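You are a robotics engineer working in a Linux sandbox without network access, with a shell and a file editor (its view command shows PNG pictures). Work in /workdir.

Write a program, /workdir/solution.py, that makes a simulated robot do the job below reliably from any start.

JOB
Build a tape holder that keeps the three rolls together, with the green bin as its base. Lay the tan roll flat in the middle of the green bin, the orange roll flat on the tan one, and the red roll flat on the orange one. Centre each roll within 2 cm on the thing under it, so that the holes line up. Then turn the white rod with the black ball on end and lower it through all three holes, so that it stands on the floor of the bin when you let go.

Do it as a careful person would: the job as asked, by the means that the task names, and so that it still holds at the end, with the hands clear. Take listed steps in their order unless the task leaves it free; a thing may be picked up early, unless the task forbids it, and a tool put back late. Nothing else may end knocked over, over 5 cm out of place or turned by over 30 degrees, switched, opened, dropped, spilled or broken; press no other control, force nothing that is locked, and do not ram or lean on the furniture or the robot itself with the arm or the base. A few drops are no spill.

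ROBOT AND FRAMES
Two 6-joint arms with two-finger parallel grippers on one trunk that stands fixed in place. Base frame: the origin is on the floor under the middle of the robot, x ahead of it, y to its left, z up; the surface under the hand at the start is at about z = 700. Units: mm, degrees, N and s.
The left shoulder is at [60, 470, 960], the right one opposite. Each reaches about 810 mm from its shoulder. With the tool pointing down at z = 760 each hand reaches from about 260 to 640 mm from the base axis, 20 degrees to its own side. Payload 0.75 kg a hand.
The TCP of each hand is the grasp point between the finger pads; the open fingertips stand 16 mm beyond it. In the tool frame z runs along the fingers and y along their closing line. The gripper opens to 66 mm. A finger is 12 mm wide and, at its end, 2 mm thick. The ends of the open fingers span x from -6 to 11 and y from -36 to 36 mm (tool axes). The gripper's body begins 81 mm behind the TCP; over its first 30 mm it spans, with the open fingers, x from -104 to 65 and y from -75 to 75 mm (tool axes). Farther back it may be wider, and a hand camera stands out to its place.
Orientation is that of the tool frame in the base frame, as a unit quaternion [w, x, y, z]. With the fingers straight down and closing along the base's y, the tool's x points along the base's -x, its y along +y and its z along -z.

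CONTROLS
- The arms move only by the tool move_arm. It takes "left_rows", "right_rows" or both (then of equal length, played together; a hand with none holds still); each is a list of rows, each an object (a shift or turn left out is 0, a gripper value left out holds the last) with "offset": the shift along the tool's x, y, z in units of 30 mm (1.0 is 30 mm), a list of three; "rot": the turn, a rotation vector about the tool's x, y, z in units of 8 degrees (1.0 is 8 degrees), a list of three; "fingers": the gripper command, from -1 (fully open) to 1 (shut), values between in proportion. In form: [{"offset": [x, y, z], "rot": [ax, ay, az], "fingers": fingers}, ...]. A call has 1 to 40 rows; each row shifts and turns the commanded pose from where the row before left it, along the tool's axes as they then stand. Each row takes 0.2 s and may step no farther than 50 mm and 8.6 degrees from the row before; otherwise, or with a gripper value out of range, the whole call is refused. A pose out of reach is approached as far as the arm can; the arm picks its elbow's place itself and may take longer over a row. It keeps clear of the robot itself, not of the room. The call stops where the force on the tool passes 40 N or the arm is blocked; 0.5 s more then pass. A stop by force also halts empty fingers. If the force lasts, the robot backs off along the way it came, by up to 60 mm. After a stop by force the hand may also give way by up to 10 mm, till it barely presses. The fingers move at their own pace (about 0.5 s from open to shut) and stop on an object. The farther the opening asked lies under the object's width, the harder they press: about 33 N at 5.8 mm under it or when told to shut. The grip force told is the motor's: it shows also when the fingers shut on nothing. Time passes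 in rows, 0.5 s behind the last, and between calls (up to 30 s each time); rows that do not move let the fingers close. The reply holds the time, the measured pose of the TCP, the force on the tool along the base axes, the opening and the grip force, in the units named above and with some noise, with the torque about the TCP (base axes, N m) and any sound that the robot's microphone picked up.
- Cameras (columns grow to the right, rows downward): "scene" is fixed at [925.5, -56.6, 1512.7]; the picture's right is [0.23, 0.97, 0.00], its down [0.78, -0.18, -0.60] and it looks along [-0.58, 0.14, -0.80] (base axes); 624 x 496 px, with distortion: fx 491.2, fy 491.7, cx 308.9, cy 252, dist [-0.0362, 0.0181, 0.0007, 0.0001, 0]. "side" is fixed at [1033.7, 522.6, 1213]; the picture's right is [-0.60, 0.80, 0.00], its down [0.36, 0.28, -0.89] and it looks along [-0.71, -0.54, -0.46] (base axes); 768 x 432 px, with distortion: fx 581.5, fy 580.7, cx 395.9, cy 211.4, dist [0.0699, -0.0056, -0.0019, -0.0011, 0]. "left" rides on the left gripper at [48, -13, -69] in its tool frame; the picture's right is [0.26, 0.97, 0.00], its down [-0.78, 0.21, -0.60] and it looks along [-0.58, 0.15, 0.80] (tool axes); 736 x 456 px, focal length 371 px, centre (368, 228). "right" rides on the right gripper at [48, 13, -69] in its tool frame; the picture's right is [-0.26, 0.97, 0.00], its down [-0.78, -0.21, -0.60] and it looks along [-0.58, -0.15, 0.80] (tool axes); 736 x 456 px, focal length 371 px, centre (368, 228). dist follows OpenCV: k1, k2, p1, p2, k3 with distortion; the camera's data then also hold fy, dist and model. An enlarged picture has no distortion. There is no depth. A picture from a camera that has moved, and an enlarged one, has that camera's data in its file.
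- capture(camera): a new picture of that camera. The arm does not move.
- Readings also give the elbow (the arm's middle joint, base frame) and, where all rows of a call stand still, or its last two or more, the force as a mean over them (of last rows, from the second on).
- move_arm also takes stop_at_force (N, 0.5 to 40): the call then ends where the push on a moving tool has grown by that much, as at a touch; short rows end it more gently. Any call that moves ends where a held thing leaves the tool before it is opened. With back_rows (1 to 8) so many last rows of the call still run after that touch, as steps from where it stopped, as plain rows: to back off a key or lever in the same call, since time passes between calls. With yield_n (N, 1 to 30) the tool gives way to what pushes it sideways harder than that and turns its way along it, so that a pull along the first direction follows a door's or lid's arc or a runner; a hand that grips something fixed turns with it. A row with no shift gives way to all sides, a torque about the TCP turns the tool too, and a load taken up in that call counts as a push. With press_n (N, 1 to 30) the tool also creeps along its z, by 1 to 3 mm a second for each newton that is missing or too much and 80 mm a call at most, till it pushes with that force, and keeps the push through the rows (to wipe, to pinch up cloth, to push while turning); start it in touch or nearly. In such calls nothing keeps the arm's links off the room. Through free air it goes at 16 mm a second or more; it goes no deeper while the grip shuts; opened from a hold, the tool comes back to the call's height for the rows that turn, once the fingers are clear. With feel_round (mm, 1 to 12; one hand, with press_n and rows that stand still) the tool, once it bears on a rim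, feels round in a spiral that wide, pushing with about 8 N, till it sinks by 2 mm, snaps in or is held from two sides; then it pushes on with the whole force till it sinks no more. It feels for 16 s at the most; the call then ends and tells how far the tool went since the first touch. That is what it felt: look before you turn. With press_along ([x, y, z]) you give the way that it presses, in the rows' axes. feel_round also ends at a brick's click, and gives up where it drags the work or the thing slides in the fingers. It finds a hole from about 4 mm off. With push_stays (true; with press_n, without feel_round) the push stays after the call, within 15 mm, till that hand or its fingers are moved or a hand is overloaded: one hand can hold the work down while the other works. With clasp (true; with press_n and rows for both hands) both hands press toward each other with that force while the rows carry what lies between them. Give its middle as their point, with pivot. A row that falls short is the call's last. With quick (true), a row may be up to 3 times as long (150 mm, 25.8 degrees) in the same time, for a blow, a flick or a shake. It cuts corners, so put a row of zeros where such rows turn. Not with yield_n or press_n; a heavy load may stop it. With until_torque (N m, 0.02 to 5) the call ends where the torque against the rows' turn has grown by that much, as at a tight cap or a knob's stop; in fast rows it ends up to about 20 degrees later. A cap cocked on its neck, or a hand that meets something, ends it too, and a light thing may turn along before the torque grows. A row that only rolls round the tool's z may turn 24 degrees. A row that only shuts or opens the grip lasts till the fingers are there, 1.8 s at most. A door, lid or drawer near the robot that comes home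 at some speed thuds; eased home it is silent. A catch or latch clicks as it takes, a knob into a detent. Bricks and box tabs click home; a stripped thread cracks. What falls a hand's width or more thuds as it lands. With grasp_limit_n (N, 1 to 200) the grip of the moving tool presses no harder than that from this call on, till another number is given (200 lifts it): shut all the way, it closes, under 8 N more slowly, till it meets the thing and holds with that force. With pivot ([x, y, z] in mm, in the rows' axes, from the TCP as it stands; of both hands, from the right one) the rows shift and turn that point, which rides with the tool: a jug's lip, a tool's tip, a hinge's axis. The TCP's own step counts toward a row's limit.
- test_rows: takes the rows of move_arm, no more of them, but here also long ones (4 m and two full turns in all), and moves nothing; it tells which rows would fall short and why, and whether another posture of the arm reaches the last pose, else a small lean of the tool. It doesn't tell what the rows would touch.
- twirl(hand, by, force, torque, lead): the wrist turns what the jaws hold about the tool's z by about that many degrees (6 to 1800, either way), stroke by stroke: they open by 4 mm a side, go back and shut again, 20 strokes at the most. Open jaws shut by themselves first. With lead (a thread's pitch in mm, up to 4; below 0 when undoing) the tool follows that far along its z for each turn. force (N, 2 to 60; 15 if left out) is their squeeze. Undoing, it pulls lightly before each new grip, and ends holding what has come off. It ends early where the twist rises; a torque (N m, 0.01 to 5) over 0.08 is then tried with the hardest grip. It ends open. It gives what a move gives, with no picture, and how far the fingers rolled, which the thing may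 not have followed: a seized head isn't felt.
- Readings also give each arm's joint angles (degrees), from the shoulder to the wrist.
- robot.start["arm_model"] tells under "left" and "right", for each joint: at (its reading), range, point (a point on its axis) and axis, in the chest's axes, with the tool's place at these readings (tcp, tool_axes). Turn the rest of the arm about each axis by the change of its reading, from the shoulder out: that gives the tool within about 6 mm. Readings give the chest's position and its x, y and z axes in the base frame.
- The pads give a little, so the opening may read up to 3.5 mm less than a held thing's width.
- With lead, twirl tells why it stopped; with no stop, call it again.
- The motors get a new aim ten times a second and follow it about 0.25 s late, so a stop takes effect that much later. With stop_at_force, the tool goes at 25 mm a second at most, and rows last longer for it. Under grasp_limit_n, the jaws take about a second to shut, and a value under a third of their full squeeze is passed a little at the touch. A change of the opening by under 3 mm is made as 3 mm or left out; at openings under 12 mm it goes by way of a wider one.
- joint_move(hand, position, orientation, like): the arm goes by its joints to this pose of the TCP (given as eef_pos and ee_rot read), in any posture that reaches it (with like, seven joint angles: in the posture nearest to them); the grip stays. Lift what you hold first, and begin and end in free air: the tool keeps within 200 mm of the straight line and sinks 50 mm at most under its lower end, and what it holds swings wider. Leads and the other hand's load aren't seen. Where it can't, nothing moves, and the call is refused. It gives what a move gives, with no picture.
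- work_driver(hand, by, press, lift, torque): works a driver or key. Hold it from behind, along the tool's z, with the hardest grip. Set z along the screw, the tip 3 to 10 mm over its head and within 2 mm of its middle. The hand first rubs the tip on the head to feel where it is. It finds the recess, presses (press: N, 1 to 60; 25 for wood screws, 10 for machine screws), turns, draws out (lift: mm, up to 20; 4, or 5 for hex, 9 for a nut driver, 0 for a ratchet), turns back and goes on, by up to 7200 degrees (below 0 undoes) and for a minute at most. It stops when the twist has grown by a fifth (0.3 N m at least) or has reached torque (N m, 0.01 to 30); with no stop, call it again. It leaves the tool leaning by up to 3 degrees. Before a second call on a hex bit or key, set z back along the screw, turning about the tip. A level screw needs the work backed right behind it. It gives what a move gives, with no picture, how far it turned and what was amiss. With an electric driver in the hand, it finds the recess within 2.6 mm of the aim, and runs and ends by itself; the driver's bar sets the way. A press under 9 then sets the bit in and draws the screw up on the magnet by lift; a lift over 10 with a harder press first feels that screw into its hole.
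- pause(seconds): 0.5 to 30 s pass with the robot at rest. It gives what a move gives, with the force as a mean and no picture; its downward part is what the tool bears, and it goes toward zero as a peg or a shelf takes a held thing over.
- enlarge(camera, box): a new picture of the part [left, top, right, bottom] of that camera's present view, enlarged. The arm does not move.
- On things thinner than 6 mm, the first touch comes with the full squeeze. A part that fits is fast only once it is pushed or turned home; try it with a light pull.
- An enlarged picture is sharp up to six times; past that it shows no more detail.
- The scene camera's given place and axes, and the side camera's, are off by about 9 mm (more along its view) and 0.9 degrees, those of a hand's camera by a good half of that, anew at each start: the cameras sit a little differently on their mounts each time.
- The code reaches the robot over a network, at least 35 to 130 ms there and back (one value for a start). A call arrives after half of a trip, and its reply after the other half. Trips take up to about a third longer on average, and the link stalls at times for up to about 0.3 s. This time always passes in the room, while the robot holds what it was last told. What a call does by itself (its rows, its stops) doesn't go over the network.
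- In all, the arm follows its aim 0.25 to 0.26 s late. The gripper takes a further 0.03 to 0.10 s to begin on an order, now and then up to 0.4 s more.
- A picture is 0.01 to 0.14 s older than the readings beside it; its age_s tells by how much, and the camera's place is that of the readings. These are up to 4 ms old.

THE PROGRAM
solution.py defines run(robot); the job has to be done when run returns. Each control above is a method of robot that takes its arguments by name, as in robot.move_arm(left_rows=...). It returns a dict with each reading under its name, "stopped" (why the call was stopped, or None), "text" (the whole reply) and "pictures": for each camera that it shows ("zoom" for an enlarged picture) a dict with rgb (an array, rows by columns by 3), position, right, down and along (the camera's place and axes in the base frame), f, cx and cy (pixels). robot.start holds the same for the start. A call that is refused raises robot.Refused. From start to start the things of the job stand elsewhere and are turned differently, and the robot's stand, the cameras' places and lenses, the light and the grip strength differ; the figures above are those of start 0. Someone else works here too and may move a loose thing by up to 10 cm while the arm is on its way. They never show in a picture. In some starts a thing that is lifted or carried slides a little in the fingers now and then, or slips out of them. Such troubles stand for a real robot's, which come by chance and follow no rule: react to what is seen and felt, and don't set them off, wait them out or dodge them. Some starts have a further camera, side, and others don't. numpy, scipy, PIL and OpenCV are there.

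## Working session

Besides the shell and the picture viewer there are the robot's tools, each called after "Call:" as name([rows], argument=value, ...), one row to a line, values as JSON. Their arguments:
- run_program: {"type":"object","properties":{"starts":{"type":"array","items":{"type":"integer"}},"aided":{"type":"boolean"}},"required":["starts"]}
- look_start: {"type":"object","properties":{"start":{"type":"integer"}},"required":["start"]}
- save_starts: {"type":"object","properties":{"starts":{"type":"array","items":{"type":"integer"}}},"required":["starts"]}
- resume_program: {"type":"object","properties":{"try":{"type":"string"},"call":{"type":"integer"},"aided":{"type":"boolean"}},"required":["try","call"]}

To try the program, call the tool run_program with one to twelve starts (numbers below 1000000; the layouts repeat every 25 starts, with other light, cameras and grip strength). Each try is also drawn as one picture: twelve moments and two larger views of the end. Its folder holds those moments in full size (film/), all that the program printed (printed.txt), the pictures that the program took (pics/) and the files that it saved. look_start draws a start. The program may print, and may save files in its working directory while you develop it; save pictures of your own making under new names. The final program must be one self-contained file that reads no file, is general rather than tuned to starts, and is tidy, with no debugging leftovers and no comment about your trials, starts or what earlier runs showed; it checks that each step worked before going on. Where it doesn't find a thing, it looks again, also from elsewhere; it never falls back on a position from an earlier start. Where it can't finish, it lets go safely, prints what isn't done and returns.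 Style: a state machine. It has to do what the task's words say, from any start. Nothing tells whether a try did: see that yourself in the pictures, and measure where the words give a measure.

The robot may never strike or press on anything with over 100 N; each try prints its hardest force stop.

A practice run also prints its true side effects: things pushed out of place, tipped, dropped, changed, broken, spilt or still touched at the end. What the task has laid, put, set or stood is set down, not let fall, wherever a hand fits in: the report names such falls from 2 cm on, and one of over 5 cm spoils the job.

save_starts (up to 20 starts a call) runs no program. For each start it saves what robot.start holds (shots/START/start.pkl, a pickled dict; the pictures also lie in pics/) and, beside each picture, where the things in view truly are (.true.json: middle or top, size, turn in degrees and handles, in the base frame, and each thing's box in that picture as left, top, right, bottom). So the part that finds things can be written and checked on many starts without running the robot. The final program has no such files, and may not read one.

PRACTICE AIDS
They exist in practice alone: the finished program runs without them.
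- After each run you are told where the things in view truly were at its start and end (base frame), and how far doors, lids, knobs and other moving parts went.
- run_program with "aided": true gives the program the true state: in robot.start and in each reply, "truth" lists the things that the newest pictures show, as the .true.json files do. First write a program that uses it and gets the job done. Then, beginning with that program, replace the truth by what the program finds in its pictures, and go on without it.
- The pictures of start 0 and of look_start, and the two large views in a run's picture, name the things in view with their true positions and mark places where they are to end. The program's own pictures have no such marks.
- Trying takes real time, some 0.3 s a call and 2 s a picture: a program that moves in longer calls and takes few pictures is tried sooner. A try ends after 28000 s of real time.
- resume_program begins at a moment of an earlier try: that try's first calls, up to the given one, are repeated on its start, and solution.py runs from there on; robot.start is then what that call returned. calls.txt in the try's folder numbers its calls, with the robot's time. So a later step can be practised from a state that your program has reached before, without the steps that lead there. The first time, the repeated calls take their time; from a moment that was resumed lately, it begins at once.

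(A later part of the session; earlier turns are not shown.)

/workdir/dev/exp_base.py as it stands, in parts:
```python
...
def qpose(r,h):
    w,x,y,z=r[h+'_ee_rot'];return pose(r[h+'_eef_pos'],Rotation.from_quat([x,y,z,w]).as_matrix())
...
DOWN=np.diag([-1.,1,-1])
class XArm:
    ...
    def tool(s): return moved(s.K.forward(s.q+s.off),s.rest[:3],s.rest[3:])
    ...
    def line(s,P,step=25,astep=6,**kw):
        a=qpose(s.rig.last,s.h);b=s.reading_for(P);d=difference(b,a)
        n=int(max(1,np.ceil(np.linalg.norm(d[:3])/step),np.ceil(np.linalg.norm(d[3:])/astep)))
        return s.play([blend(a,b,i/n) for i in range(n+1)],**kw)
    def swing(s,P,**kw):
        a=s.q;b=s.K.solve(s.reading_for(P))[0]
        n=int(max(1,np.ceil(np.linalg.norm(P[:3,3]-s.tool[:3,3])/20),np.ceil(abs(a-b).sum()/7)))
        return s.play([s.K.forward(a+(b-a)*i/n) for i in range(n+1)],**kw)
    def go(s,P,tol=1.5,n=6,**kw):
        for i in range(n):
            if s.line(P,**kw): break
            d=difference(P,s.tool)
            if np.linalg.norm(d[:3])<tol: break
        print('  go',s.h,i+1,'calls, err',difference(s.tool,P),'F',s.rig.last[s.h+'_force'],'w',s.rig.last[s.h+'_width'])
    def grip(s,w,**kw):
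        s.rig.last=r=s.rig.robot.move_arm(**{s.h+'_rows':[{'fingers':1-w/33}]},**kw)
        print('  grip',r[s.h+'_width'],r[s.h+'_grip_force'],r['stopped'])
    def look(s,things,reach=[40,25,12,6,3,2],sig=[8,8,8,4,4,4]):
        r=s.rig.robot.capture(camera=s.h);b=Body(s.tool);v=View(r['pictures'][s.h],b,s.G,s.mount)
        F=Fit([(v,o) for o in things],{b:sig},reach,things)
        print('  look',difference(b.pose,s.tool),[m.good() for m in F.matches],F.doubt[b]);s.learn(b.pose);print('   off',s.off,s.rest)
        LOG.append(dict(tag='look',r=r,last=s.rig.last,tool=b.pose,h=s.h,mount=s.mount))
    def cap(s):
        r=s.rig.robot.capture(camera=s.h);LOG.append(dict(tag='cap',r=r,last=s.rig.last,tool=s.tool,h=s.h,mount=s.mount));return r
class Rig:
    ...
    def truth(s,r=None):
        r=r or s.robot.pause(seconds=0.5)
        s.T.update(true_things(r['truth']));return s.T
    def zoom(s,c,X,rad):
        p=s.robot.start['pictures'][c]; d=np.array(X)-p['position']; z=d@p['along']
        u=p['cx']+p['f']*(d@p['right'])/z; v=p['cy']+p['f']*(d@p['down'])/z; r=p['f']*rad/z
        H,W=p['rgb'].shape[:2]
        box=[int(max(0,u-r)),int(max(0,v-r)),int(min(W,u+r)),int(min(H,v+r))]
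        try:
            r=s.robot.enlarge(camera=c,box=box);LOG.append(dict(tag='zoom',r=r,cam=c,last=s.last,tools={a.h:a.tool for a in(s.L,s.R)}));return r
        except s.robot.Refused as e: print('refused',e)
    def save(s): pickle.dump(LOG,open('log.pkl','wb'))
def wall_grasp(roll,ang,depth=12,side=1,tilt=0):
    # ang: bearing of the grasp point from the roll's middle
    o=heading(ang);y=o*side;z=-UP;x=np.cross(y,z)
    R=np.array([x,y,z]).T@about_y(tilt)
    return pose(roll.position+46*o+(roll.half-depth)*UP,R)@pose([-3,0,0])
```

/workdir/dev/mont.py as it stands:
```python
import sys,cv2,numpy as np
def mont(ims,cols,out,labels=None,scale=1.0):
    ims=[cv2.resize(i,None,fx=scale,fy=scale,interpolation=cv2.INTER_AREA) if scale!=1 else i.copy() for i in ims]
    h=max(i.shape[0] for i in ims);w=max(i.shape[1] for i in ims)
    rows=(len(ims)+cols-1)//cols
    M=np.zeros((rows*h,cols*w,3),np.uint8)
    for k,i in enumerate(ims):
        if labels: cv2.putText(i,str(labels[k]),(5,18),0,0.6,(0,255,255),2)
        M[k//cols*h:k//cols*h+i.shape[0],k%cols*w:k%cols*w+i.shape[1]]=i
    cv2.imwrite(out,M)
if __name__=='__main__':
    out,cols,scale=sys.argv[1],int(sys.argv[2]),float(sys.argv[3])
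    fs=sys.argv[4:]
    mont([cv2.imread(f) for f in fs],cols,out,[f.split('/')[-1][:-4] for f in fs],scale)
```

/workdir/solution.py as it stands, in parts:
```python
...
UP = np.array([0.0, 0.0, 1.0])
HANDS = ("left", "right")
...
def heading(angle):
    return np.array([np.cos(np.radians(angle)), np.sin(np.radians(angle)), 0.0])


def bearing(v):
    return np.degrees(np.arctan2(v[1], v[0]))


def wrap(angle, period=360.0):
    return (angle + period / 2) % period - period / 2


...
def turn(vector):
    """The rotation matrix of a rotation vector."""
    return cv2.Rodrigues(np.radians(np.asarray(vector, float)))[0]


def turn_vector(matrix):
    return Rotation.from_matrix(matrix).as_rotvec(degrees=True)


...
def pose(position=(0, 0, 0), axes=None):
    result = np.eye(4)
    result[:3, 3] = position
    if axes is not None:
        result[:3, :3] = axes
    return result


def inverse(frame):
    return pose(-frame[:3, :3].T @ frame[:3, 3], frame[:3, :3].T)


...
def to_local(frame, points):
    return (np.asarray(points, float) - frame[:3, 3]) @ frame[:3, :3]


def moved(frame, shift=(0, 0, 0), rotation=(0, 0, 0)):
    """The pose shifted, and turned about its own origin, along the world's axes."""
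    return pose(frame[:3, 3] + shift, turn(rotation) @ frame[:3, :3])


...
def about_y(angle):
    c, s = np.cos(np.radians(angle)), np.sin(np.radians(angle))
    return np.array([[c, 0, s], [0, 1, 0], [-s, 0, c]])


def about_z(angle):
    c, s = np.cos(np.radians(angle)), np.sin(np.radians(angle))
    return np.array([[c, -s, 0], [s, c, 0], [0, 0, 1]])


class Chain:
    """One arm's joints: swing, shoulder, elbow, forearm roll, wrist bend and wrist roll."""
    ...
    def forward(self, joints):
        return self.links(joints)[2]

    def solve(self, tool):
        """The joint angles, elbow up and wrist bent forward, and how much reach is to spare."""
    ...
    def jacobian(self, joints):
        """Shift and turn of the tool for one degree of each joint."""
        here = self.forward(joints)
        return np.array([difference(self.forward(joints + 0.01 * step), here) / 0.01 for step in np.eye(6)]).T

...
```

Call:
run_program(starts=[0], aided=true)

```text
start 0: the program ran to its end; ended at 63 s after 113 calls; force stops 0; side effects: as rod is still touched; picture: runs/006_start0/film.png
truly, at the start (base frame, mm): tape roll middle [399.0, 306.0, 724.0], turned 146.0 degrees; first green parts bin top [425.0, 69.0, 706.0], turned 160.0 degrees; marking tape roll middle [349.0, -123.0, 725.0], turned 112.0 degrees; warning tape roll middle [617.0, -86.0, 724.0], turned 74.0 degrees; downrod middle [574.0, 274.0, 721.0], turned -132.0 degrees; parts bin middle [425.0, 69.0, 730.0], turned 160.0 degrees
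truly, at the end (base frame, mm): tape roll middle [399.0, 306.0, 724.0], turned 146.0 degrees; first green parts bin top [425.0, 69.0, 706.0], turned 160.0 degrees; marking tape roll middle [349.0, -123.0, 725.0], turned 112.0 degrees; warning tape roll middle [617.0, -86.0, 724.0], turned 74.0 degrees; downrod middle [624.0, 344.0, 859.0], turned 73.0 degrees; parts bin middle [425.0, 69.0, 730.0], turned 160.0 degrees
  grip 65.9 0.0 None
  go left 2 calls, err [-0.67 -0.78 -1.19 -0.05  0.16 -0.09] F [3.2, -1.6, -7.0] w 65.9
released [577.0, 274.0, 721.0] -135.0 0 [700.0, 742.0] tool [521.14 215.25 811.81] W 65.9 0.0 [3.2, -1.6, -7.0]
1 [-28.53  53.57  70.35   0.    56.07 -73.53] 78.86790503792668
-1 [-29.16  53.27  70.99   0.    55.74 105.84] 80.53341417446211
  go left 2 calls, err [-0.25 -0.45  0.27 -0.21  0.02 -0.04] F [4.7, -2.3, 5.5] w 65.9
  look [ 0.55  0.46 -0.49  0.31  0.19  0.02] [49, 0, 0, 84, 0] [0.71 0.68 0.76 0.73 0.56 0.21]
   off [-1.74  0.06  0.03  4.27 -0.52 -1.13] [ 0.11 -0.09  0.01  0.09  0.04  0.02]
  go left 1 calls, err [-0.14  0.28 -1.3   0.1   0.32 -0.09] F [2.5, -2.0, 4.1] w 65.9
  look [-0.75 -0.96  0.94 -0.2  -0.13  0.31] [12, 0, 0, 92, 0] [0.48 0.46 0.76 0.92 0.5  0.19]
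   off [-1.83 -0.1   0.15  4.18 -0.57 -1.48] [-0.1  -0.    0.01  0.01 -0.05  0.04]
  go left 4 calls, err [ 0.1   0.58 -1.08  0.01  0.08 -0.2 ] F [-12.9, 5.2, 0.9] w 65.9
  grip 39.4 8.8 None
gripped [578.0, 275.0, 721.0] -136.0 0 [700.0, 742.0] tool [521.92 219.49 723.03] W 39.4 8.8 [-0.2, 0.0, 1.5]
  go left 2 calls, err [ 0.16 -1.    1.15  0.02 -0.03 -0.08] F [14.1, -7.2, -9.0] w 39.4
arc 10 [579.0, 275.0, 739.0] -136.0 11 [700.0, 778.0] tool [523.96 219.79 755.58] W 39.4 8.6 [14.1, -7.2, -9.0]
  go left 2 calls, err [ 1.72 -0.68  6.94 -0.47 -0.32 -0.07] F [-8.0, 3.0, -5.9] w 39.2
arc 25 [587.0, 279.0, 767.0] -137.0 29 [700.0, 833.0] tool [535.56 230.16 806.44] W 39.2 7.7 [-8.0, 3.0, -5.9]
  go left 2 calls, err [ 1.25 -0.64 -3.62  0.22  0.06  0.05] F [16.2, -6.8, -7.1] w 38.6
arc 45 [603.0, 293.0, 787.0] -139.0 46 [700.0, 875.0] tool [560.58 255.69 847.37] W 38.6 9.4 [16.2, -6.8, -7.1]
  go left 2 calls, err [ 0.21  1.33  3.04 -0.14 -0.15 -0.3 ] F [-6.5, 3.2, 1.7] w 38.6
arc 65 [593.0, 284.0, 807.0] 71.0 97 [703.0, 910.0] tool [595.95 294.07 890.08] W 38.6 8.6 [-6.5, 3.2, 1.7]
  go left 1 calls, err [ 0.98 -0.59 -2.73 -0.06  0.35  0.2 ] F [-19.5, 4.7, -3.9] w 38.6
arc 80 [626.0, 315.0, 815.0] 68.0 97 [712.0, 918.0] tool [628.58 324.02 898.52] W 38.6 8.6 [-19.5, 4.7, -3.9]
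  go left 2 calls, err [-12.41   3.05   1.83  -0.04  -0.69  -0.17] F [-11.2, 1.6, -1.0] w 38.6
arc 90 [636.0, 341.0, 823.0] 75.0 96 [720.0, 926.0] tool [637.42 349.88 905.83] W 38.6 9.0 [-11.2, 1.6, -1.0]
  go left 2 calls, err [-24.07   6.18  -1.58   0.05  -0.38  -0.2 ] F [21.2, -3.3, -1.0] w 38.6
up [624.0, 344.0, 859.0] 73.0 96 [756.0, 962.0] tool [625.76 353.01 942.42] W 38.6 9.2 [21.2, -3.3, -1.0]
```

```bash
cd /workdir; head -60 runs/006_start0/printed.txt; cd runs/006_start0/pics; ls | grep png | tr '\n' ' '; python3 ../../../dev/mont.py ../../../dev/a.png 5 0.42 $(ls *zoom.png | head -10) $(ls *_left.png | sed -n 4,13p)
```

```text
[[-175.0, 175.0], [-104.0, 70.0], [0.0, 0.0], [2.0, 178.0], [-175.0, 175.0], [-105.0, 126.0], [-175.0, 175.0]] [[-175.0, 175.0], [-104.0, 70.0], [0.0, 0.0], [2.0, 178.0], [-175.0, 175.0], [-105.0, 126.0], [-175.0, 175.0]]
1 [-28.8   53.81  69.85   0.    56.34 -76.8 ] 77.55608129285542
-1 [-29.44  53.57  70.36   0.    56.07 102.56] 78.89055141058748
  go left 5 calls, err [-0.91  0.17  0.7  -0.15  0.06  0.05] F [5.4, -1.1, -7.3] w 65.9
  look [-0.44 -3.05 -0.71  2.9  -2.11 -2.66] [46, 0, 0, 90, 0] [0.68 0.59 0.69 0.65 0.54 0.19]
   off [-1.44  0.05  0.04  3.43 -0.46 -0.36] [-0.35  0.06 -0.34  0.45 -0.31  0.05]
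  go left 2 calls, err [ 1.7  -1.17  1.84 -0.29 -0.14 -0.2 ] F [-9.1, 3.4, 4.5] w 65.9
  look [ 0.06 -0.88  0.82 -0.06 -0.25  0.02] [16, 0, 0, 90, 0] [0.46 0.47 0.78 0.89 0.49 0.19]
   off [-1.7  -0.1   0.22  3.98 -0.72 -0.9 ] [-0.17 -0.   -0.02  0.09 -0.14  0.06]
  go left 1 calls, err [-0.94 -0.34 -0.2   0.    0.08  0.06] F [-10.0, 4.7, 4.6] w 65.9
  grip 38.6 32.9 None
gripped [575.0, 274.0, 721.0] -133.0 0 [700.0, 742.0] tool [522.18 216.05 721.93] W 38.6 32.9 [-15.5, 7.7, 4.9]
  go left 2 calls, err [-1.36 -0.02  1.6  -0.03  0.1   0.11] F [11.1, -7.6, -10.2] w 38.3
arc 10 [575.0, 276.0, 747.0] -133.0 6 [716.0, 779.0] tool [522.29 218.05 756.03] W 38.3 32.7 [11.1, -7.6, -10.2]
  go left 2 calls, err [ 1.23 -0.59  5.07 -0.07 -0.16  0.15] F [-5.1, 1.6, -7.7] w 37.8
arc 25 [583.0, 280.0, 767.0] -133.0 28 [701.0, 834.0] tool [534.38 228.05 804.56] W 37.8 30.1 [-5.1, 1.6, -7.7]
  go left 2 calls, err [-0.15  0.24  0.02 -0.13  0.32 -0.32] F [13.1, -5.7, -7.1] w 37.8
arc 45 [606.0, 307.0, 814.0] -134.0 28 [747.0, 881.0] tool [557.13 255.67 851.01] W 37.8 30.6 [13.1, -5.7, -7.1]
  go left 2 calls, err [ 0.13  0.56  1.08 -0.11 -0.03 -0.28] F [-23.8, 5.5, -4.0] w 37.8
arc 65 [640.0, 346.0, 851.0] -134.0 28 [784.0, 917.0] tool [591.86 294.26 888.12] W 37.8 29.6 [-23.8, 5.5, -4.0]
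  go left 1 calls, err [ 1.12 -1.77 -0.6  -0.06  0.06  0.08] F [-29.3, 6.4, -5.4] w 37.8
arc 80 [671.0, 377.0, 863.0] -134.0 29 [796.0, 930.0] tool [623.01 325.42 900.65] W 37.8 29.9 [-29.3, 6.4, -5.4]
  go left 2 calls, err [-7.9   2.76 -9.2   0.2   0.87 -0.12] F [7.9, -1.8, -0.5] w 37.8
arc 90 [682.0, 405.0, 857.0] -133.0 29 [789.0, 925.0] tool [635.02 353.3  894.8 ] W 37.8 29.7 [7.9, -1.8, -0.5]
  go left 2 calls, err [-15.73   4.18  -5.16   0.03  -0.14  -0.26] F [1.5, 1.0, -7.9] w 37.8
up [676.0, 406.0, 902.0] -134.0 29 [835.0, 969.0] tool [627.19 354.72 938.84] W 37.8 30.2 [1.5, 1.0, -7.9]
  go left 2 calls, err [-6.52  0.64 -6.87  0.1   0.18  0.12] F [-7.5, 2.7, -1.7] w 37.8
back 90 [685.0, 403.0, 859.0] -134.0 29 [792.0, 927.0] tool [636.4  351.18 897.13] W 37.8 30.1 [-7.5, 2.7, -1.7]
  go left 2 calls, err [-0.38  1.53 -0.5  -0.05  0.07  0.21] F [35.6, -8.0, 0.4] w 37.8
back 80 [669.0, 380.0, 863.0] -133.0 29 [795.0, 931.0] tool [621.51 328.72 900.75] W 37.8 30.2 [35.6, -8.0, 0.4]
  go left 1 calls, err [ 0.43 -0.57  1.12 -0.02 -0.24 -0.44] F [30.3, -10.1, -1.4] w 37.8
back 65 [640.0, 344.0, 850.0] -134.0 29 [782.0, 918.0] tool [592.17 293.13 888.16] W 37.8 30.5 [30.3, -10.1, -1.4]
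  go left 1 calls, err [ 1.62  1.08 -0.57  0.31  0.12  0.1 ] F [25.7, -9.0, -5.0] w 37.8
back 45 [606.0, 308.0, 812.0] -133.0 29 [744.0, 880.0] tool [558.9  256.51 850.42] W 37.8 29.9 [25.7, -9.0, -5.0]
  go left 2 calls, err [ 0.97 -2.93  6.24 -0.36 -1.02  0.1 ] F [3.2, -1.9, 3.5] w 37.8
back 25 [583.0, 277.0, 767.0] -134.0 29 [700.0, 834.0] tool [534.12 225.71 805.73] W 37.8 30.3 [3.2, -1.9, 3.5]
  go left 1 calls, err [ 1.79  1.39  1.87  0.12 -0.21 -0.24] F [4.6, -1.8, 3.3] w 37.5
back 10 [580.0, 276.0, 741.0] -135.0 12 [700.0, 783.0] tool [525.44 219.47 756.3 ] W 37.5 29.4 [4.6, -1.8, 3.3]
  go left 2 calls, err [-1.3   0.99 -3.66 -0.23  0.38  0.15] F [-16.0, 8.3, 3.8] w 37.3
back 0 [578.0, 273.0, 722.0] -136.0 5 [699.0, 745.0] tool [520.51 217.02 719.34] W 37.3 29.0 [-16.0, 8.3, 3.8]
  grip 65.9 0.0 None
  go left 2 calls, err [-0.67 -0.78 -1.19 -0.05  0.16 -0.09] F [3.2, -1.6, -7.0] w 65.9
released [577.0, 274.0, 721.0] -135.0 0 [700.0, 742.0] tool [521.14 215.25 811.81] W 65.9 0.0 [3.2, -1.6, -7.0]
1 [-28.53  53.57  70.35   0.    56.07 -73.53] 78.86790503792668
-1 [-29.16  53.27  70.99   0.    55.74 105.84] 80.53341417446211
  go left 2 calls, err [-0.25 -0.45  0.27 -0.21  0.02 -0.04] F [4.7, -2.3, 5.5] w 65.9
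  look [ 0.55  0.46 -0.49  0.31  0.19  0.02] [49, 0, 0, 84, 0] [0.71 0.68 0.76 0.73 0.56 0.21]
   off [-1.74  0.06  0.03  4.27 -0.52 -1.13] [ 0.11 -0.09  0.01  0.09  0.04  0.02]
  go left 1 calls, err [-0.14  0.28 -1.3   0.1   0.32 -0.09] F [2.5, -2.0, 4.1] w 65.9
  look [-0.75 -0.96  0.94 -0.2  -0.13  0.31] [12, 0, 0, 92, 0] [0.48 0.46 0.76 0.92 0.5  0.19]
   off [-1.83 -0.1   0.15  4.18 -0.57 -1.48] [-0.1  -0.    0.01  0.01 -0.05  0.04]
  go left 4 calls, err [ 0.1   0.58 -1.08  0.01  0.08 -0.2 ] F [-12.9, 5.2, 0.9] w 65.9
  grip 39.4 8.8 None
gripped [578.0, 275.0, 721.0] -136.0 0 [700.0, 742.0] tool [521.92 219.49 723.03] W 39.4 8.8 [-0.2, 0.0, 1.5]
  go left 2 calls, err [ 0.16 -1.    1.15  0.02 -0.03 -0.08] F [14.1, -7.2, -9.0] w 39.4
arc 10 [579.0, 275.0, 739.0] -136.0 11 [700.0, 778.0] tool [523.96 219.79 755.58] W 39.4 8.6 [14.1, -7.2, -9.0]
  go left 2 calls, err [ 1.72 -0.68  6.94 -0.47 -0.32 -0.07] F [-8.0, 3.0, -5.9] w 39.2
arc 25 [587.0, 279.0, 767.0] -137.0 29 [700.0, 833.0] tool [535.56 230.16 806.44] W 39.2 7.7 [-8.0, 3.0, -5.9]
  go left 2 calls, err [ 1.25 -0.64 -3.62  0.22  0.06  0.05] F [16.2, -6.8, -7.1] w 38.6
arc 45 [603.0, 293.0, 787.0] -139.0 46 [700.0, 875.0] tool [560.58 255.69 847.37] W 38.6 9.4 [16.2, -6.8, -7.1]
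000_left.png 000_right.png 000_scene.png 000_side.png 008_left.png 011_left.png 015_left.png 016_zoom.png 017_left.png 020_zoom.png 021_left.png 025_zoom.png 026_left.png 029_zoom.png 030_left.png 033_zoom.png 034_left.png 037_zoom.png 038_left.png 041_zoom.png 042_left.png 045_zoom.png 046_left.png 050_zoom.png 051_left.png 054_zoom.png 055_left.png 057_zoom.png 058_left.png 060_zoom.png 061_left.png 065_zoom.png 066_left.png 068_zoom.png 069_left.png 072_zoom.png 073_left.png 078_zoom.png 079_left.png 083_left.png 085_left.png 093_left.png 094_zoom.png 095_left.png 098_zoom.png 099_left.png 102_zoom.png 103_left.png 107_zoom.png 108_left.png 111_zoom.png 112_left.png 114_zoom.png 115_left.png 119_zoom.png 120_left.png 123_zoom.png 124_left.png 
```

View /workdir/dev/a.png

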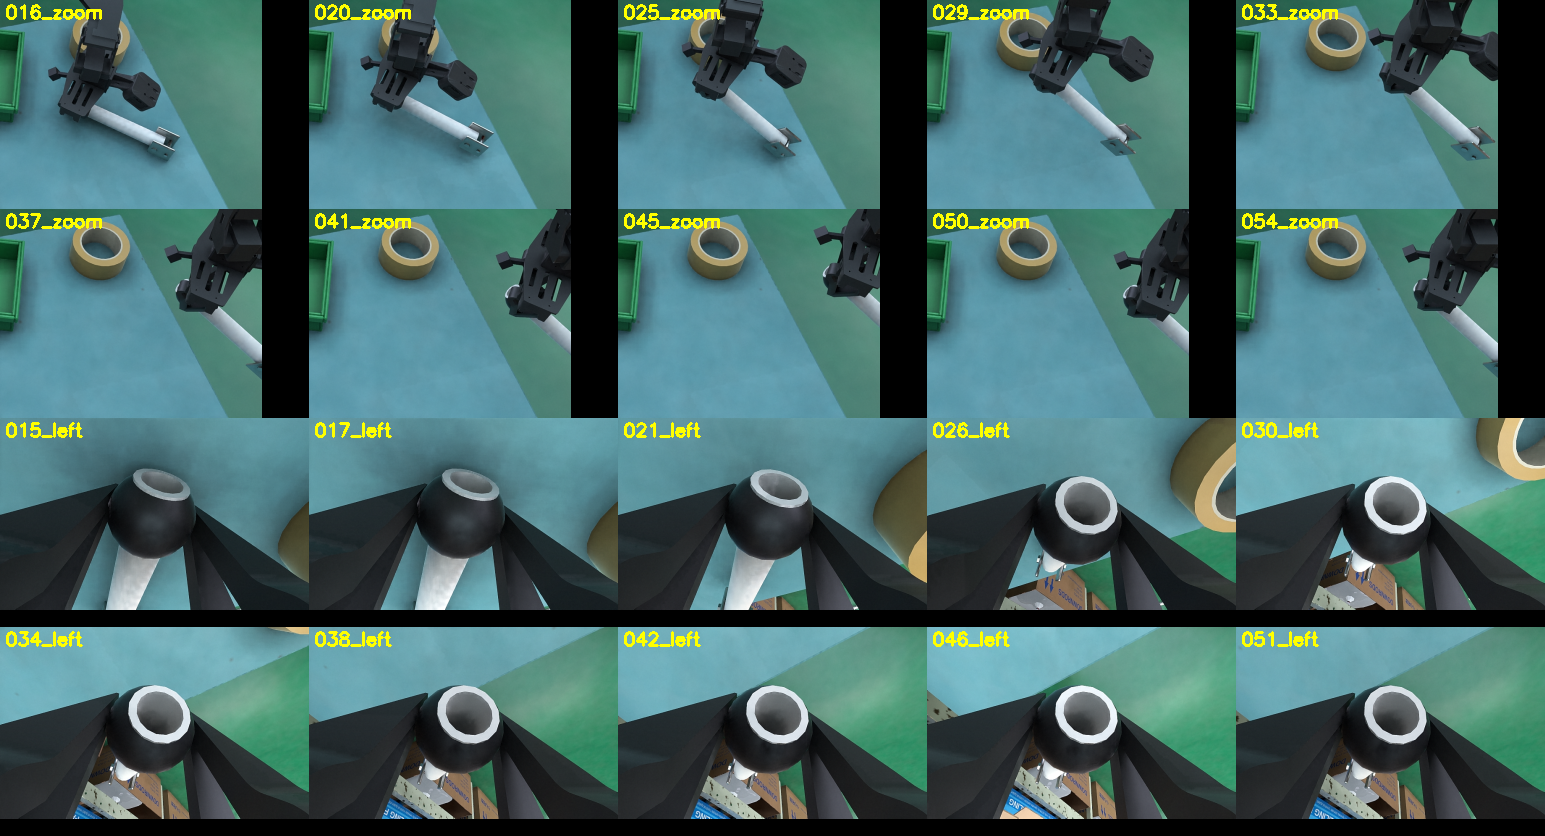

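```bash
cd /workdir; cat src/[abc]_*.py dev/exp_base.py - > solution.py <<'EOF'
def run(robot):
    g=Rig(robot);A=g.L;T=g.T
    tan=T['tan'];B=T['bin']
    def rep(tag):
        r=g.zoom('scene',g.T['tan'].position*0+A.tool[:3,3],130);t=g.truth(r)['tan'].t;b=g.T['bin'].t
        print(tag,t['centre'],t['yaw'],t['tilt'],t['foot_top_z'],'bin',b['centre'],b['yaw'],b['tilt'],'in bin',to_local(g.T['bin'].pose,t['centre']),'phase',wrap(t['yaw']-b['yaw'],36),'tool',A.tool[:3,3],'W',g.last['left_width'],g.last['left_grip_force'],g.last['left_force'])
    ang=146+18-36*7
    P=wall_grasp(tan,ang,depth=18,side=-1)
    A.swing(moved(P,[0,0,100]))
    A.go(moved(P,[0,0,50]),tol=3,fingers=-0.3)
    A.look(list(g.T.values()))
    A.go(P)
    A.grip(0);rep('gripped')
    A.go(moved(P,[0,0,110]),tol=8,fingers=1);rep('lifted');A.cap()
    for dphase,dy in((0,0),(0,2),(0,4),(9,0),(18,0),(-9,0),(0,-4),(0,0)):
        B=g.T['bin']
        held=inverse(A.tool)@g.T['tan'].pose
        best=None
        for k in range(10):
            G=pose(B.position+B.pose[:3,1]*dy+30*UP,turn([0,0,B.t['yaw']+36*k+dphase]));Q=G@inverse(held)
            rel=wrap(bearing(Q[:3,3]-G[:3,3])-B.t['yaw'],180);q,sp=A.K.solve(Q)
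            cost=abs(rel)+abs(q[5])/10
            if best is None or cost<best[0]: best=(cost,Q,G,rel,q,sp)
        _,Q,G,rel,q,sp=best;print('====',dphase,dy,'rel',rel,q,sp)
        A.go(moved(Q,[0,0,100]),tol=6,n=2,fingers=1);A.cap()
        A.go(moved(Q,[0,0,66]),tol=1.5,n=3,fingers=1);rep('above');A.cap();g.zoom('side',B.position+80*UP,130)
        for i in range(2):
            e=G[:3,3]-g.T['tan'].position;e[2]=0
            if np.linalg.norm(e)<0.8:break
            Q=moved(Q,e);A.go(moved(Q,[0,0,63-2*i]),tol=1,n=2,fingers=1);rep('above')
        for h in (50,35,15,0):
            st=A.line(moved(Q,[0,0,h]),step=5,fingers=1,stop_at_force=10);rep('down %d'%h)
            if st: break
        A.cap()
        if (dphase,dy)!=(0,0) or not hasattr(g,'once'):
            g.once=1
            A.go(moved(Q,[0,0,100]),tol=8,n=2,fingers=1);rep('out')
    A.grip(27);rep('open')
    A.go(moved(A.tool,[0,0,100]),tol=8,n=2);rep('end')
    g.save()
EOF
```

```text
(no output)
```

Call:
run_program(starts=[0], aided=true)

```text
start 0: the program ran to its end; ended at 111 s after 196 calls; force stops 0; side effects: none; picture: runs/007_start0/film.png
truly, at the start (base frame, mm): tape roll middle [399.0, 306.0, 724.0], turned 146.0 degrees; first green parts bin top [425.0, 69.0, 706.0], turned 160.0 degrees; marking tape roll middle [349.0, -123.0, 725.0], turned 112.0 degrees; warning tape roll middle [617.0, -86.0, 724.0], turned 74.0 degrees; downrod middle [574.0, 274.0, 721.0], turned -132.0 degrees; parts bin middle [425.0, 69.0, 730.0], turned 160.0 degrees
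truly, at the end (base frame, mm): tape roll middle [425.0, 72.0, 730.0], turned 21.0 degrees; first green parts bin top [424.0, 71.0, 706.0], turned 161.0 degrees; marking tape roll middle [349.0, -123.0, 725.0], turned 112.0 degrees; warning tape roll middle [617.0, -86.0, 724.0], turned 74.0 degrees; downrod middle [574.0, 274.0, 721.0], turned -132.0 degrees; parts bin middle [424.0, 71.0, 730.0], turned 161.0 degrees; tape measure middle [750.0, -77.0, 733.0], turned -90.0 degrees
  -0.43 71.  ] phase 1.0 tool [389.36  91.8  775.43] W 15.9 32.6 [-3.4, 2.2, -2.6]
  go left 2 calls, err [-0.71  0.98 -0.3   0.39  0.4   0.1 ] F [-1.1, 0.4, -10.9] w 15.9
out [426.0, 75.0, 831.0] 17.0 17 [786.0, 875.0] bin [425.0, 70.0, 730.0] 160.0 0 in bin [  0.77  -5.04 131.  ] phase 1.0 tool [386.5   97.5  835.19] W 15.9 33.3 [-1.1, 0.4, -10.9]
==== 0 0 rel -10.66639104045322 [-49.7   49.45  76.52   1.66  57.31  77.09] 95.6937700372942
  go left 1 calls, err [ 2.57  0.79  5.17 -0.32 -0.64  0.34] F [-3.4, 3.7, -8.1] w 15.9
  go left 2 calls, err [-0.99 -0.56 -0.54  0.03  0.16 -0.04] F [1.4, -1.9, 2.6] w 15.9
above [424.0, 69.0, 794.0] 16.0 16 [750.0, 839.0] bin [425.0, 70.0, 730.0] 160.0 0 in bin [ 0.6   1.28 94.  ] phase 0.0 tool [384.91  92.63 799.65] W 15.9 33.7 [1.4, -1.9, 2.6]
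  go left 2 calls, err [-1.04 -0.06 -1.75 -0.12  0.23  0.08] F [3.2, -3.4, 2.2] w 15.9
above [425.0, 71.0, 790.0] 16.0 16 [746.0, 835.0] bin [425.0, 70.0, 730.0] 160.0 0 in bin [ 0.34 -0.94 90.  ] phase 0.0 tool [385.85  94.13 795.43] W 15.9 32.9 [3.2, -3.4, 2.2]
  go left 2 calls, err [ 1.2   1.55 -0.27  0.18 -0.13 -0.04] F [-11.5, 13.9, 1.0] w 15.9
above [428.0, 71.0, 790.0] 16.0 17 [745.0, 835.0] bin [425.0, 70.0, 730.0] 160.0 0 in bin [-2.48 -1.97 90.  ] phase 0.0 tool [388.1   94.74 794.92] W 15.9 32.6 [-11.5, 13.9, 1.0]
down 50 [428.0, 71.0, 780.0] 16.0 17 [735.0, 825.0] bin [425.0, 70.0, 730.0] 160.0 0 in bin [-2.48 -1.97 80.  ] phase 0.0 tool [388.12  94.37 785.26] W 15.9 33.2 [-7.0, 9.5, 2.0]
down 35 [428.0, 67.0, 768.0] 16.0 17 [723.0, 813.0] bin [425.0, 70.0, 730.0] 160.0 0 in bin [-3.85  1.79 68.  ] phase 0.0 tool [388.05  90.25 772.37] W 15.9 32.6 [-1.3, 1.9, 5.3]
STOP stopped in row 3 (left hand): the force on the tool changed by as much as was asked; the commanded pose now lies on the row's line, as far along as the tool got
down 15 [427.0, 68.0, 763.0] 16.0 15 [721.0, 806.0] bin [424.0, 71.0, 730.0] 161.0 0 in bin [-3.81  1.86 63.  ] phase -1.0 tool [387.85  91.27 768.66] W 15.7 32.9 [-2.1, 3.7, -2.0]
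  grip 26.7 0.0 None
open [425.0, 72.0, 730.0] 21.0 0 [706.0, 754.0] bin [424.0, 71.0, 730.0] 161.0 0 in bin [-0.62 -1.27 30.  ] phase 4.0 tool [386.34  92.24 769.24] W 26.7 0.0 [-7.5, 8.9, -1.9]
  go left 2 calls, err [ -0.16   3.56 -11.18   1.5    0.75   0.46] F [7.7, -6.5, -14.1] w 26.7
end [425.0, 72.0, 730.0] 21.0 0 [706.0, 754.0] bin [424.0, 71.0, 730.0] 161.0 0 in bin [-0.62 -1.27 30.  ] phase 4.0 tool [386.18  95.8  858.06] W 26.7 0.0 [7.7, -6.5, -14.1]
```

```bash
cd /workdir; cut -c1-230 runs/007_start0/printed.txt | grep -v "^  go"
```

```text
  look [-0.99 -2.54 -1.11  2.23 -2.23 -3.7 ] [103, 0, 0, 37, 0] [0.28 0.29 0.47 0.33 0.22 0.34]
   off [-1.54 -0.04  0.34  3.44 -0.87 -0.3 ] [-0.43  0.15 -0.31  0.52 -0.51  0.05]
  grip 15.9 33.3 None
gripped [401.0, 304.0, 725.0] 144.0 1 [700.0, 750.0] bin [425.0, 69.0, 730.0] 160.0 0 in bin [ 102.93 -212.62   25.  ] phase -16.0 tool [405.15 259.61 728.81] W 15.9 33.3 [-5.8, 2.3, 6.1]
lifted [399.0, 303.0, 837.0] 144.0 1 [812.0, 863.0] bin [425.0, 69.0, 730.0] 160.0 0 in bin [ 104.46 -211.    137.  ] phase -16.0 tool [402.98 259.5  840.5 ] W 15.9 33.4 [-1.1, 0.6, -11.0]
==== 0 0 rel -12.77733912248695 [-49.1   47.98  79.67   0.4   52.4   76.8 ] 104.87029317502044
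above [427.0, 70.0, 792.0] 16.0 1 [767.0, 818.0] bin [425.0, 69.0, 730.0] 160.0 0 in bin [-1.54 -1.62 92.  ] phase 0.0 tool [386.96  93.21 796.25] W 15.9 32.7 [3.8, -5.4, 0.6]
above [426.0, 69.0, 792.0] 16.0 1 [766.0, 818.0] bin [425.0, 69.0, 730.0] 160.0 0 in bin [-0.94 -0.34 92.  ] phase 0.0 tool [386.06  92.37 795.8 ] W 15.9 32.9 [-1.1, -0.1, 0.0]
above [426.0, 67.0, 792.0] 16.0 2 [766.0, 818.0] bin [425.0, 69.0, 730.0] 160.0 0 in bin [-1.62  1.54 92.  ] phase 0.0 tool [386.11  90.81 795.44] W 15.9 33.1 [1.8, -1.2, 1.3]
STOP stopped in row 3 (left hand): the force on the tool changed by as much as was asked; the commanded pose now lies on the row's line, as far along as the tool got
down 50 [424.0, 68.0, 780.0] 16.0 1 [754.0, 805.0] bin [425.0, 69.0, 730.0] 160.0 0 in bin [ 0.6   1.28 80.  ] phase 0.0 tool [384.25  90.99 783.97] W 15.9 32.7 [-2.5, 3.0, -1.5]
out [424.0, 68.0, 831.0] 16.0 1 [806.0, 857.0] bin [425.0, 69.0, 730.0] 160.0 0 in bin [  0.6    1.28 131.  ] phase 0.0 tool [384.05  91.5  835.42] W 15.9 32.8 [3.6, -3.8, -9.2]
==== 0 2 rel -10.461817920747933 [-49.61  47.79  79.86   0.46  52.55  76.38] 105.45111842934676
above [423.0, 70.0, 792.0] 16.0 1 [767.0, 818.0] bin [425.0, 69.0, 730.0] 160.0 0 in bin [ 2.22 -0.26 92.  ] phase 0.0 tool [383.36  93.02 796.53] W 15.9 32.8 [-12.8, 14.2, 0.7]
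above [426.0, 63.0, 793.0] 16.0 1 [768.0, 819.0] bin [425.0, 69.0, 730.0] 160.0 0 in bin [-2.99  5.3  93.  ] phase 0.0 tool [385.96  87.05 797.29] W 15.9 32.8 [-12.2, 14.0, -0.1]
above [421.0, 70.0, 783.0] 16.0 1 [758.0, 808.0] bin [425.0, 69.0, 730.0] 160.0 0 in bin [ 4.1   0.43 83.  ] phase 0.0 tool [381.59  93.   787.75] W 15.9 33.1 [9.5, -11.1, -3.6]
down 50 [424.0, 68.0, 783.0] 16.0 2 [757.0, 809.0] bin [425.0, 69.0, 730.0] 160.0 0 in bin [ 0.6   1.28 83.  ] phase 0.0 tool [383.84  91.07 787.28] W 15.9 33.2 [5.5, -7.6, -2.5]
STOP stopped in row 4 (left hand): the force on the tool changed by as much as was asked; the commanded pose now lies on the row's line, as far along as the tool got
down 35 [424.0, 69.0, 774.0] 16.0 2 [747.0, 800.0] bin [425.0, 68.0, 730.0] 160.0 0 in bin [ 1.28 -0.6  74.  ] phase 0.0 tool [383.6   92.03 777.18] W 15.9 32.7 [-2.9, 3.7, -1.7]
out [424.0, 70.0, 831.0] 16.0 1 [805.0, 856.0] bin [425.0, 69.0, 730.0] 160.0 0 in bin [  1.28  -0.6  131.  ] phase 0.0 tool [384.29  92.93 834.71] W 15.9 33.2 [0.1, 0.6, -10.5]
==== 0 4 rel -10.006903441678702 [-49.82  48.33  78.89   0.43  53.34  76.08] 102.56496477248265
above [424.0, 64.0, 793.0] 16.0 1 [768.0, 819.0] bin [425.0, 69.0, 730.0] 160.0 0 in bin [-0.77  5.04 93.  ] phase 0.0 tool [383.63  87.73 797.77] W 15.9 32.8 [-2.0, 1.0, 0.3]
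above [423.0, 68.0, 791.0] 16.0 1 [766.0, 816.0] bin [425.0, 69.0, 730.0] 160.0 0 in bin [ 1.54  1.62 91.  ] phase 0.0 tool [383.5   91.02 795.43] W 15.9 32.8 [0.6, -1.4, 0.8]
above [425.0, 63.0, 792.0] 17.0 1 [767.0, 818.0] bin [425.0, 69.0, 730.0] 160.0 0 in bin [-2.05  5.64 92.  ] phase 1.0 tool [384.97  86.54 796.51] W 15.9 33.5 [-11.2, 13.7, 0.3]
STOP stopped in row 3 (left hand): the force on the tool changed by as much as was asked; the commanded pose now lies on the row's line, as far along as the tool got
down 50 [425.0, 62.0, 784.0] 16.0 2 [758.0, 810.0] bin [425.0, 69.0, 730.0] 160.0 0 in bin [-2.39  6.58 84.  ] phase 0.0 tool [384.8   84.91 787.68] W 15.9 33.1 [-0.8, 1.0, -0.7]
out [423.0, 65.0, 825.0] 16.0 0 [800.0, 850.0] bin [425.0, 69.0, 730.0] 160.0 0 in bin [  0.51   4.44 125.  ] phase 0.0 tool [382.6   88.54 829.9 ] W 15.9 32.6 [-0.9, 1.4, -14.0]
==== 9 0 rel -1.2329511634827384 [-50.16  48.75  77.75   0.27  55.01  66.8 ] 99.23946563461215
above [416.0, 66.0, 785.0] 28.0 1 [760.0, 809.0] bin [425.0, 69.0, 730.0] 160.0 0 in bin [ 7.43  5.9  85.  ] phase 12.0 tool [372.53  80.36 790.12] W 15.9 32.6 [3.3, -3.0, 3.2]
above [433.0, 74.0, 789.0] 25.0 1 [764.0, 814.0] bin [425.0, 69.0, 730.0] 160.0 0 in bin [-5.81 -7.43 89.  ] phase 9.0 tool [389.5   91.19 793.82] W 15.9 32.9 [-9.3, 9.2, -2.9]
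above [425.0, 67.0, 788.0] 26.0 1 [763.0, 812.0] bin [425.0, 69.0, 730.0] 160.0 0 in bin [-0.68  1.88 88.  ] phase 10.0 tool [382.45  83.86 792.44] W 15.9 33.6 [11.7, -11.6, -5.3]
down 50 [427.0, 65.0, 788.0] 26.0 1 [762.0, 813.0] bin [425.0, 69.0, 730.0] 160.0 0 in bin [-3.25  3.07 88.  ] phase 10.0 tool [383.74  81.67 791.87] W 15.9 33.0 [7.4, -7.6, -2.2]
STOP stopped in row 5 (left hand): the force on the tool changed by as much as was asked; the commanded pose now lies on the row's line, as far along as the tool got
down 35 [427.0, 63.0, 784.0] 26.0 2 [758.0, 810.0] bin [425.0, 69.0, 730.0] 160.0 0 in bin [-3.93  4.95 84.  ] phase 10.0 tool [383.98  79.79 787.88] W 15.9 32.8 [-3.7, 6.6, -1.6]
out [426.0, 68.0, 829.0] 26.0 1 [804.0, 853.0] bin [425.0, 69.0, 730.0] 160.0 0 in bin [ -1.28   0.6  129.  ] phase 10.0 tool [382.56  84.68 833.04] W 15.9 33.1 [12.8, -13.7, -9.9]
==== 18 0 rel 6.998407664133396 [-50.72  49.85  75.64   0.08  56.61  58.06] 93.22466365589025
above [425.0, 68.0, 793.0] 34.0 1 [768.0, 819.0] bin [425.0, 69.0, 730.0] 160.0 0 in bin [-0.34  0.94 93.  ] phase -18.0 tool [379.51  78.52 798.29] W 15.9 33.4 [0.8, -2.8, 2.3]
above [424.0, 72.0, 790.0] 34.0 1 [765.0, 816.0] bin [425.0, 69.0, 730.0] 160.0 0 in bin [ 1.97 -2.48 90.  ] phase -18.0 tool [379.2   82.7  795.77] W 15.9 32.7 [-8.8, 9.3, 1.4]
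above [427.0, 66.0, 790.0] 34.0 1 [765.0, 815.0] bin [425.0, 69.0, 730.0] 160.0 0 in bin [-2.91  2.14 90.  ] phase -18.0 tool [382.46  76.78 795.47] W 15.9 32.8 [-8.7, 11.6, 0.6]
down 50 [428.0, 65.0, 784.0] 34.0 0 [760.0, 809.0] bin [425.0, 69.0, 730.0] 160.0 0 in bin [-4.19  2.73 84.  ] phase -18.0 tool [382.32  75.74 789.07] W 15.9 33.3 [-1.8, 1.9, 4.7]
STOP stopped in row 5 (left hand): the force on the tool changed by as much as was asked; the commanded pose now lies on the row's line, as far along as the tool got
down 35 [429.0, 63.0, 784.0] 34.0 2 [758.0, 809.0] bin [425.0, 69.0, 730.0] 160.0 0 in bin [-5.81  4.27 84.  ] phase -18.0 tool [384.22  73.13 787.38] W 15.9 33.3 [-4.4, 6.4, -1.4]
out [425.0, 67.0, 829.0] 34.0 0 [804.0, 853.0] bin [425.0, 69.0, 730.0] 160.0 0 in bin [ -0.68   1.88 129.  ] phase -18.0 tool [379.45  78.   833.49] W 15.9 32.8 [0.8, 0.7, -9.1]
==== -9 0 rel 15.42866644311843 [-51.23  50.85  73.47  -0.19  58.27  48.65] 87.1906391610222
above [424.0, 68.0, 795.0] 43.0 0 [771.0, 820.0] bin [425.0, 69.0, 730.0] 160.0 0 in bin [ 0.6   1.28 95.  ] phase -9.0 tool [377.5   71.63 800.33] W 15.9 33.1 [0.1, -0.9, 2.2]
above [426.0, 71.0, 792.0] 43.0 1 [767.0, 816.0] bin [425.0, 69.0, 730.0] 160.0 0 in bin [-0.26 -2.22 92.  ] phase -9.0 tool [379.54  75.65 796.55] W 15.9 32.8 [3.3, -3.6, 2.3]
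above [424.0, 68.0, 789.0] 43.0 1 [764.0, 815.0] bin [425.0, 69.0, 730.0] 160.0 0 in bin [ 0.6   1.28 89.  ] phase -9.0 tool [377.64  71.79 794.21] W 15.9 32.6 [-10.2, 14.1, -0.5]
down 50 [425.0, 64.0, 785.0] 43.0 0 [760.0, 809.0] bin [425.0, 69.0, 730.0] 160.0 0 in bin [-1.71  4.7  85.  ] phase -9.0 tool [379.2   68.19 789.09] W 15.9 33.2 [2.8, -2.3, 3.5]
STOP stopped in row 4 (left hand): the force on the tool changed by as much as was asked; the commanded pose now lies on the row's line, as far along as the tool got
down 35 [427.0, 62.0, 784.0] 43.0 1 [759.0, 809.0] bin [425.0, 69.0, 730.0] 160.0 0 in bin [-4.27  5.89 84.  ] phase -9.0 tool [380.84  65.59 788.41] W 15.9 32.8 [0.5, -0.1, -0.6]
out [423.0, 69.0, 829.0] 43.0 1 [804.0, 855.0] bin [425.0, 69.0, 730.0] 160.0 0 in bin [  1.88   0.68 129.  ] phase -9.0 tool [377.34  72.94 834.49] W 15.9 33.0 [-0.7, -1.1, -9.7]
==== 0 -4 rel -11.936028183261612 [-49.28  48.66  77.84   1.71  56.24  76.55] 99.49079927642424
above [425.0, 76.0, 792.0] 16.0 1 [766.0, 817.0] bin [425.0, 69.0, 730.0] 160.0 0 in bin [ 2.39 -6.58 92.  ] phase 0.0 tool [385.47  99.19 797.14] W 15.9 33.3 [-11.2, 14.1, -0.7]
above [428.0, 70.0, 793.0] 16.0 1 [768.0, 818.0] bin [425.0, 69.0, 730.0] 160.0 0 in bin [-2.48 -1.97 93.  ] phase 0.0 tool [388.04  93.17 798.46] W 15.9 33.0 [-12.6, 13.6, 0.5]
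above [426.0, 73.0, 787.0] 16.0 1 [761.0, 812.0] bin [425.0, 69.0, 730.0] 160.0 0 in bin [ 0.43 -4.1  87.  ] phase 0.0 tool [386.35  96.65 792.02] W 15.9 32.5 [7.7, -7.9, -2.0]
down 50 [427.0, 72.0, 786.0] 16.0 1 [761.0, 811.0] bin [425.0, 69.0, 730.0] 160.0 0 in bin [-0.85 -3.5  86.  ] phase 0.0 tool [387.48  95.59 791.54] W 15.9 33.0 [4.8, -5.5, 0.5]
down 35 [430.0, 69.0, 777.0] 17.0 9 [741.0, 812.0] bin [425.0, 69.0, 730.0] 160.0 0 in bin [-4.7  -1.71 77.  ] phase 1.0 tool [389.87  92.87 782.  ] W 15.9 33.0 [3.2, -4.1, 8.6]
STOP stopped in row 4 (left hand): the force on the tool changed by as much as was asked; the commanded pose now lies on the row's line, as far along as the tool got
down 15 [429.0, 68.0, 772.0] 17.0 16 [728.0, 816.0] bin [425.0, 69.0, 731.0] 160.0 1 in bin [-4.1  -0.43 71.  ] phase 1.0 tool [389.36  91.8  775.43] W 15.9 32.6 [-3.4, 2.2, -2.6]
out [426.0, 75.0, 831.0] 17.0 17 [786.0, 875.0] bin [425.0, 70.0, 730.0] 160.0 0 in bin [  0.77  -5.04 131.  ] phase 1.0 tool [386.5   97.5  835.19] W 15.9 33.3 [-1.1, 0.4, -10.9]
==== 0 0 rel -10.66639104045322 [-49.7   49.45  76.52   1.66  57.31  77.09] 95.6937700372942
above [424.0, 69.0, 794.0] 16.0 16 [750.0, 839.0] bin [425.0, 70.0, 730.0] 160.0 0 in bin [ 0.6   1.28 94.  ] phase 0.0 tool [384.91  92.63 799.65] W 15.9 33.7 [1.4, -1.9, 2.6]
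above [425.0, 71.0, 790.0] 16.0 16 [746.0, 835.0] bin [425.0, 70.0, 730.0] 160.0 0 in bin [ 0.34 -0.94 90.  ] phase 0.0 tool [385.85  94.13 795.43] W 15.9 32.9 [3.2, -3.4, 2.2]
above [428.0, 71.0, 790.0] 16.0 17 [745.0, 835.0] bin [425.0, 70.0, 730.0] 160.0 0 in bin [-2.48 -1.97 90.  ] phase 0.0 tool [388.1   94.74 794.92] W 15.9 32.6 [-11.5, 13.9, 1.0]
down 50 [428.0, 71.0, 780.0] 16.0 17 [735.0, 825.0] bin [425.0, 70.0, 730.0] 160.0 0 in bin [-2.48 -1.97 80.  ] phase 0.0 tool [388.12  94.37 785.26] W 15.9 33.2 [-7.0, 9.5, 2.0]
down 35 [428.0, 67.0, 768.0] 16.0 17 [723.0, 813.0] bin [425.0, 70.0, 730.0] 160.0 0 in bin [-3.85  1.79 68.  ] phase 0.0 tool [388.05  90.25 772.37] W 15.9 32.6 [-1.3, 1.9, 5.3]
STOP stopped in row 3 (left hand): the force on the tool changed by as much as was asked; the commanded pose now lies on the row's line, as far along as the tool got
down 15 [427.0, 68.0, 763.0] 16.0 15 [721.0, 806.0] bin [424.0, 71.0, 730.0] 161.0 0 in bin [-3.81  1.86 63.  ] phase -1.0 tool [387.85  91.27 768.66] W 15.7 32.9 [-2.1, 3.7, -2.0]
  grip 26.7 0.0 None
open [425.0, 72.0, 730.0] 21.0 0 [706.0, 754.0] bin [424.0, 71.0, 730.0] 161.0 0 in bin [-0.62 -1.27 30.  ] phase 4.0 tool [386.34  92.24 769.24] W 26.7 0.0 [-7.5, 8.9, -1.9]
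end [425.0, 72.0, 730.0] 21.0 0 [706.0, 754.0] bin [424.0, 71.0, 730.0] 161.0 0 in bin [-0.62 -1.27 30.  ] phase 4.0 tool [386.18  95.8  858.06] W 26.7 0.0 [7.7, -6.5, -14.1]
```

```bash
cd /workdir; cat src/[abc]_*.py dev/exp_base.py - > solution.py <<'EOF'
def run(robot):
    S=robot.start;rng=np.random.default_rng(1);K={h:Chain(S,h) for h in HANDS};D=[]
    cmd={}
    def tgt(h,r,z,tilt=0,yaw=0):
        sg=1 if h=='left' else -1;b=-20*sg
        return pose(K[h].shoulder*[1,1,0]+r*heading(b)+z*UP,about_z(b+yaw)@DOWN@about_y(-tilt))
    for h in HANDS:
        P=tgt(h,430,900);x,y,z,w=Rotation.from_matrix(P[:3,:3]).as_quat()
        r=robot.joint_move(hand=h,position=P[:3,3].tolist(),orientation=[w,x,y,z]);cmd[h]=P;print(r['text'])
    def go(Q,n,hold=0,tag=''):
        rows={}
        for h in HANDS:
            a=K[h].solve(cmd[h])[0];b=Q[h];path=[K[h].forward(a+(b-a)*i/n) for i in range(n+1)]+[K[h].forward(b)]*hold
            rows[h+'_rows']=[{'offset':((inverse(p)@q)[:3,3]/30).tolist(),'rot':(turn_vector((inverse(p)@q)[:3,:3])/8).tolist()} for p,q in zip(path,path[1:])]
            cmd[h]=path[-1]
        r=robot.move_arm(**rows)
        if r['stopped']: print(r['stopped'])
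        r.pop('truth',None);D.append(dict(r=r,cmd=dict(cmd),n=n,hold=hold,tag=tag))
    Q=lambda:{h:K[h].solve(cmd[h])[0] for h in HANDS}
    for rad,z,tilt in((430,900,0),(560,860,0),(330,860,0),(660,1000,45)):
        Q0={h:K[h].solve(tgt(h,rad,z,tilt))[0] for h in HANDS};print(Q0)
        go(Q0,16,2,'base')
        go(Q(),1,2,'hold');go(Q(),1,10,'hold')
        for sg in (1,-1,-1,1):
            for i in range(6):
                go({h:q+sg*np.array([.15,.6,.5,.5,.5,.5]) for h,q in Q().items()},1,2,'ramp')
            go(Q(),1,10,'hold')
        for i in range(14):
            go({h:q+rng.normal(size=6)*[1,2,2,2,2,2] for h,q in Q0.items()},3,2,'rand')
    pickle.dump((S,D),open('sysid.pkl','wb'))
EOF
cat > dev/sid.py <<'EOF'
import sys;sys.path.insert(0,'/workdir/dev')
from common import *
import matplotlib;matplotlib.use('Agg');import matplotlib.pyplot as plt
fs=sys.argv[1:]
fig,ax=plt.subplots(2*len(fs),6,figsize=(20,4.6*len(fs)))
for k,f in enumerate(fs):
    S,D=pickle.load(open(f,'rb'));h='left';K=Chain(S,h)
    q=np.array([K.solve(qpose(d['r'],h))[0] for d in D]);c=np.array([K.solve(d['cmd'][h])[0] for d in D])
    tau=[]
    for d,qq in zip(D,q):
        r=d['r'];J=K.jacobian(qq)
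        F=np.array(r.get(h+'_mean force',r[h+'_force']));M=np.array(r[h+'_moment'])
        tau.append(np.degrees(J[:3].T@F)/1000+J[3:].T@M)
    tau=np.array(tau)
    for j in range(6):
        ax[2*k,j].plot(c[:,j]-q[:,j],'.-');ax[2*k,j].grid()
        ax[2*k+1,j].scatter(c[:,j]-q[:,j],tau[:,j],c=np.arange(len(q)),s=8);ax[2*k+1,j].grid()
plt.tight_layout();plt.savefig('dev/a.png',dpi=80)
EOF
python3 -c "import matplotlib; print(matplotlib.__version__)"
```

```text
Traceback (most recent call last):
  File "<string>", line 1, in <module>
    import matplotlib; print(matplotlib.__version__)
    ^^^^^^^^^^^^^^^^^
ModuleNotFoundError: No module named 'matplotlib'
```

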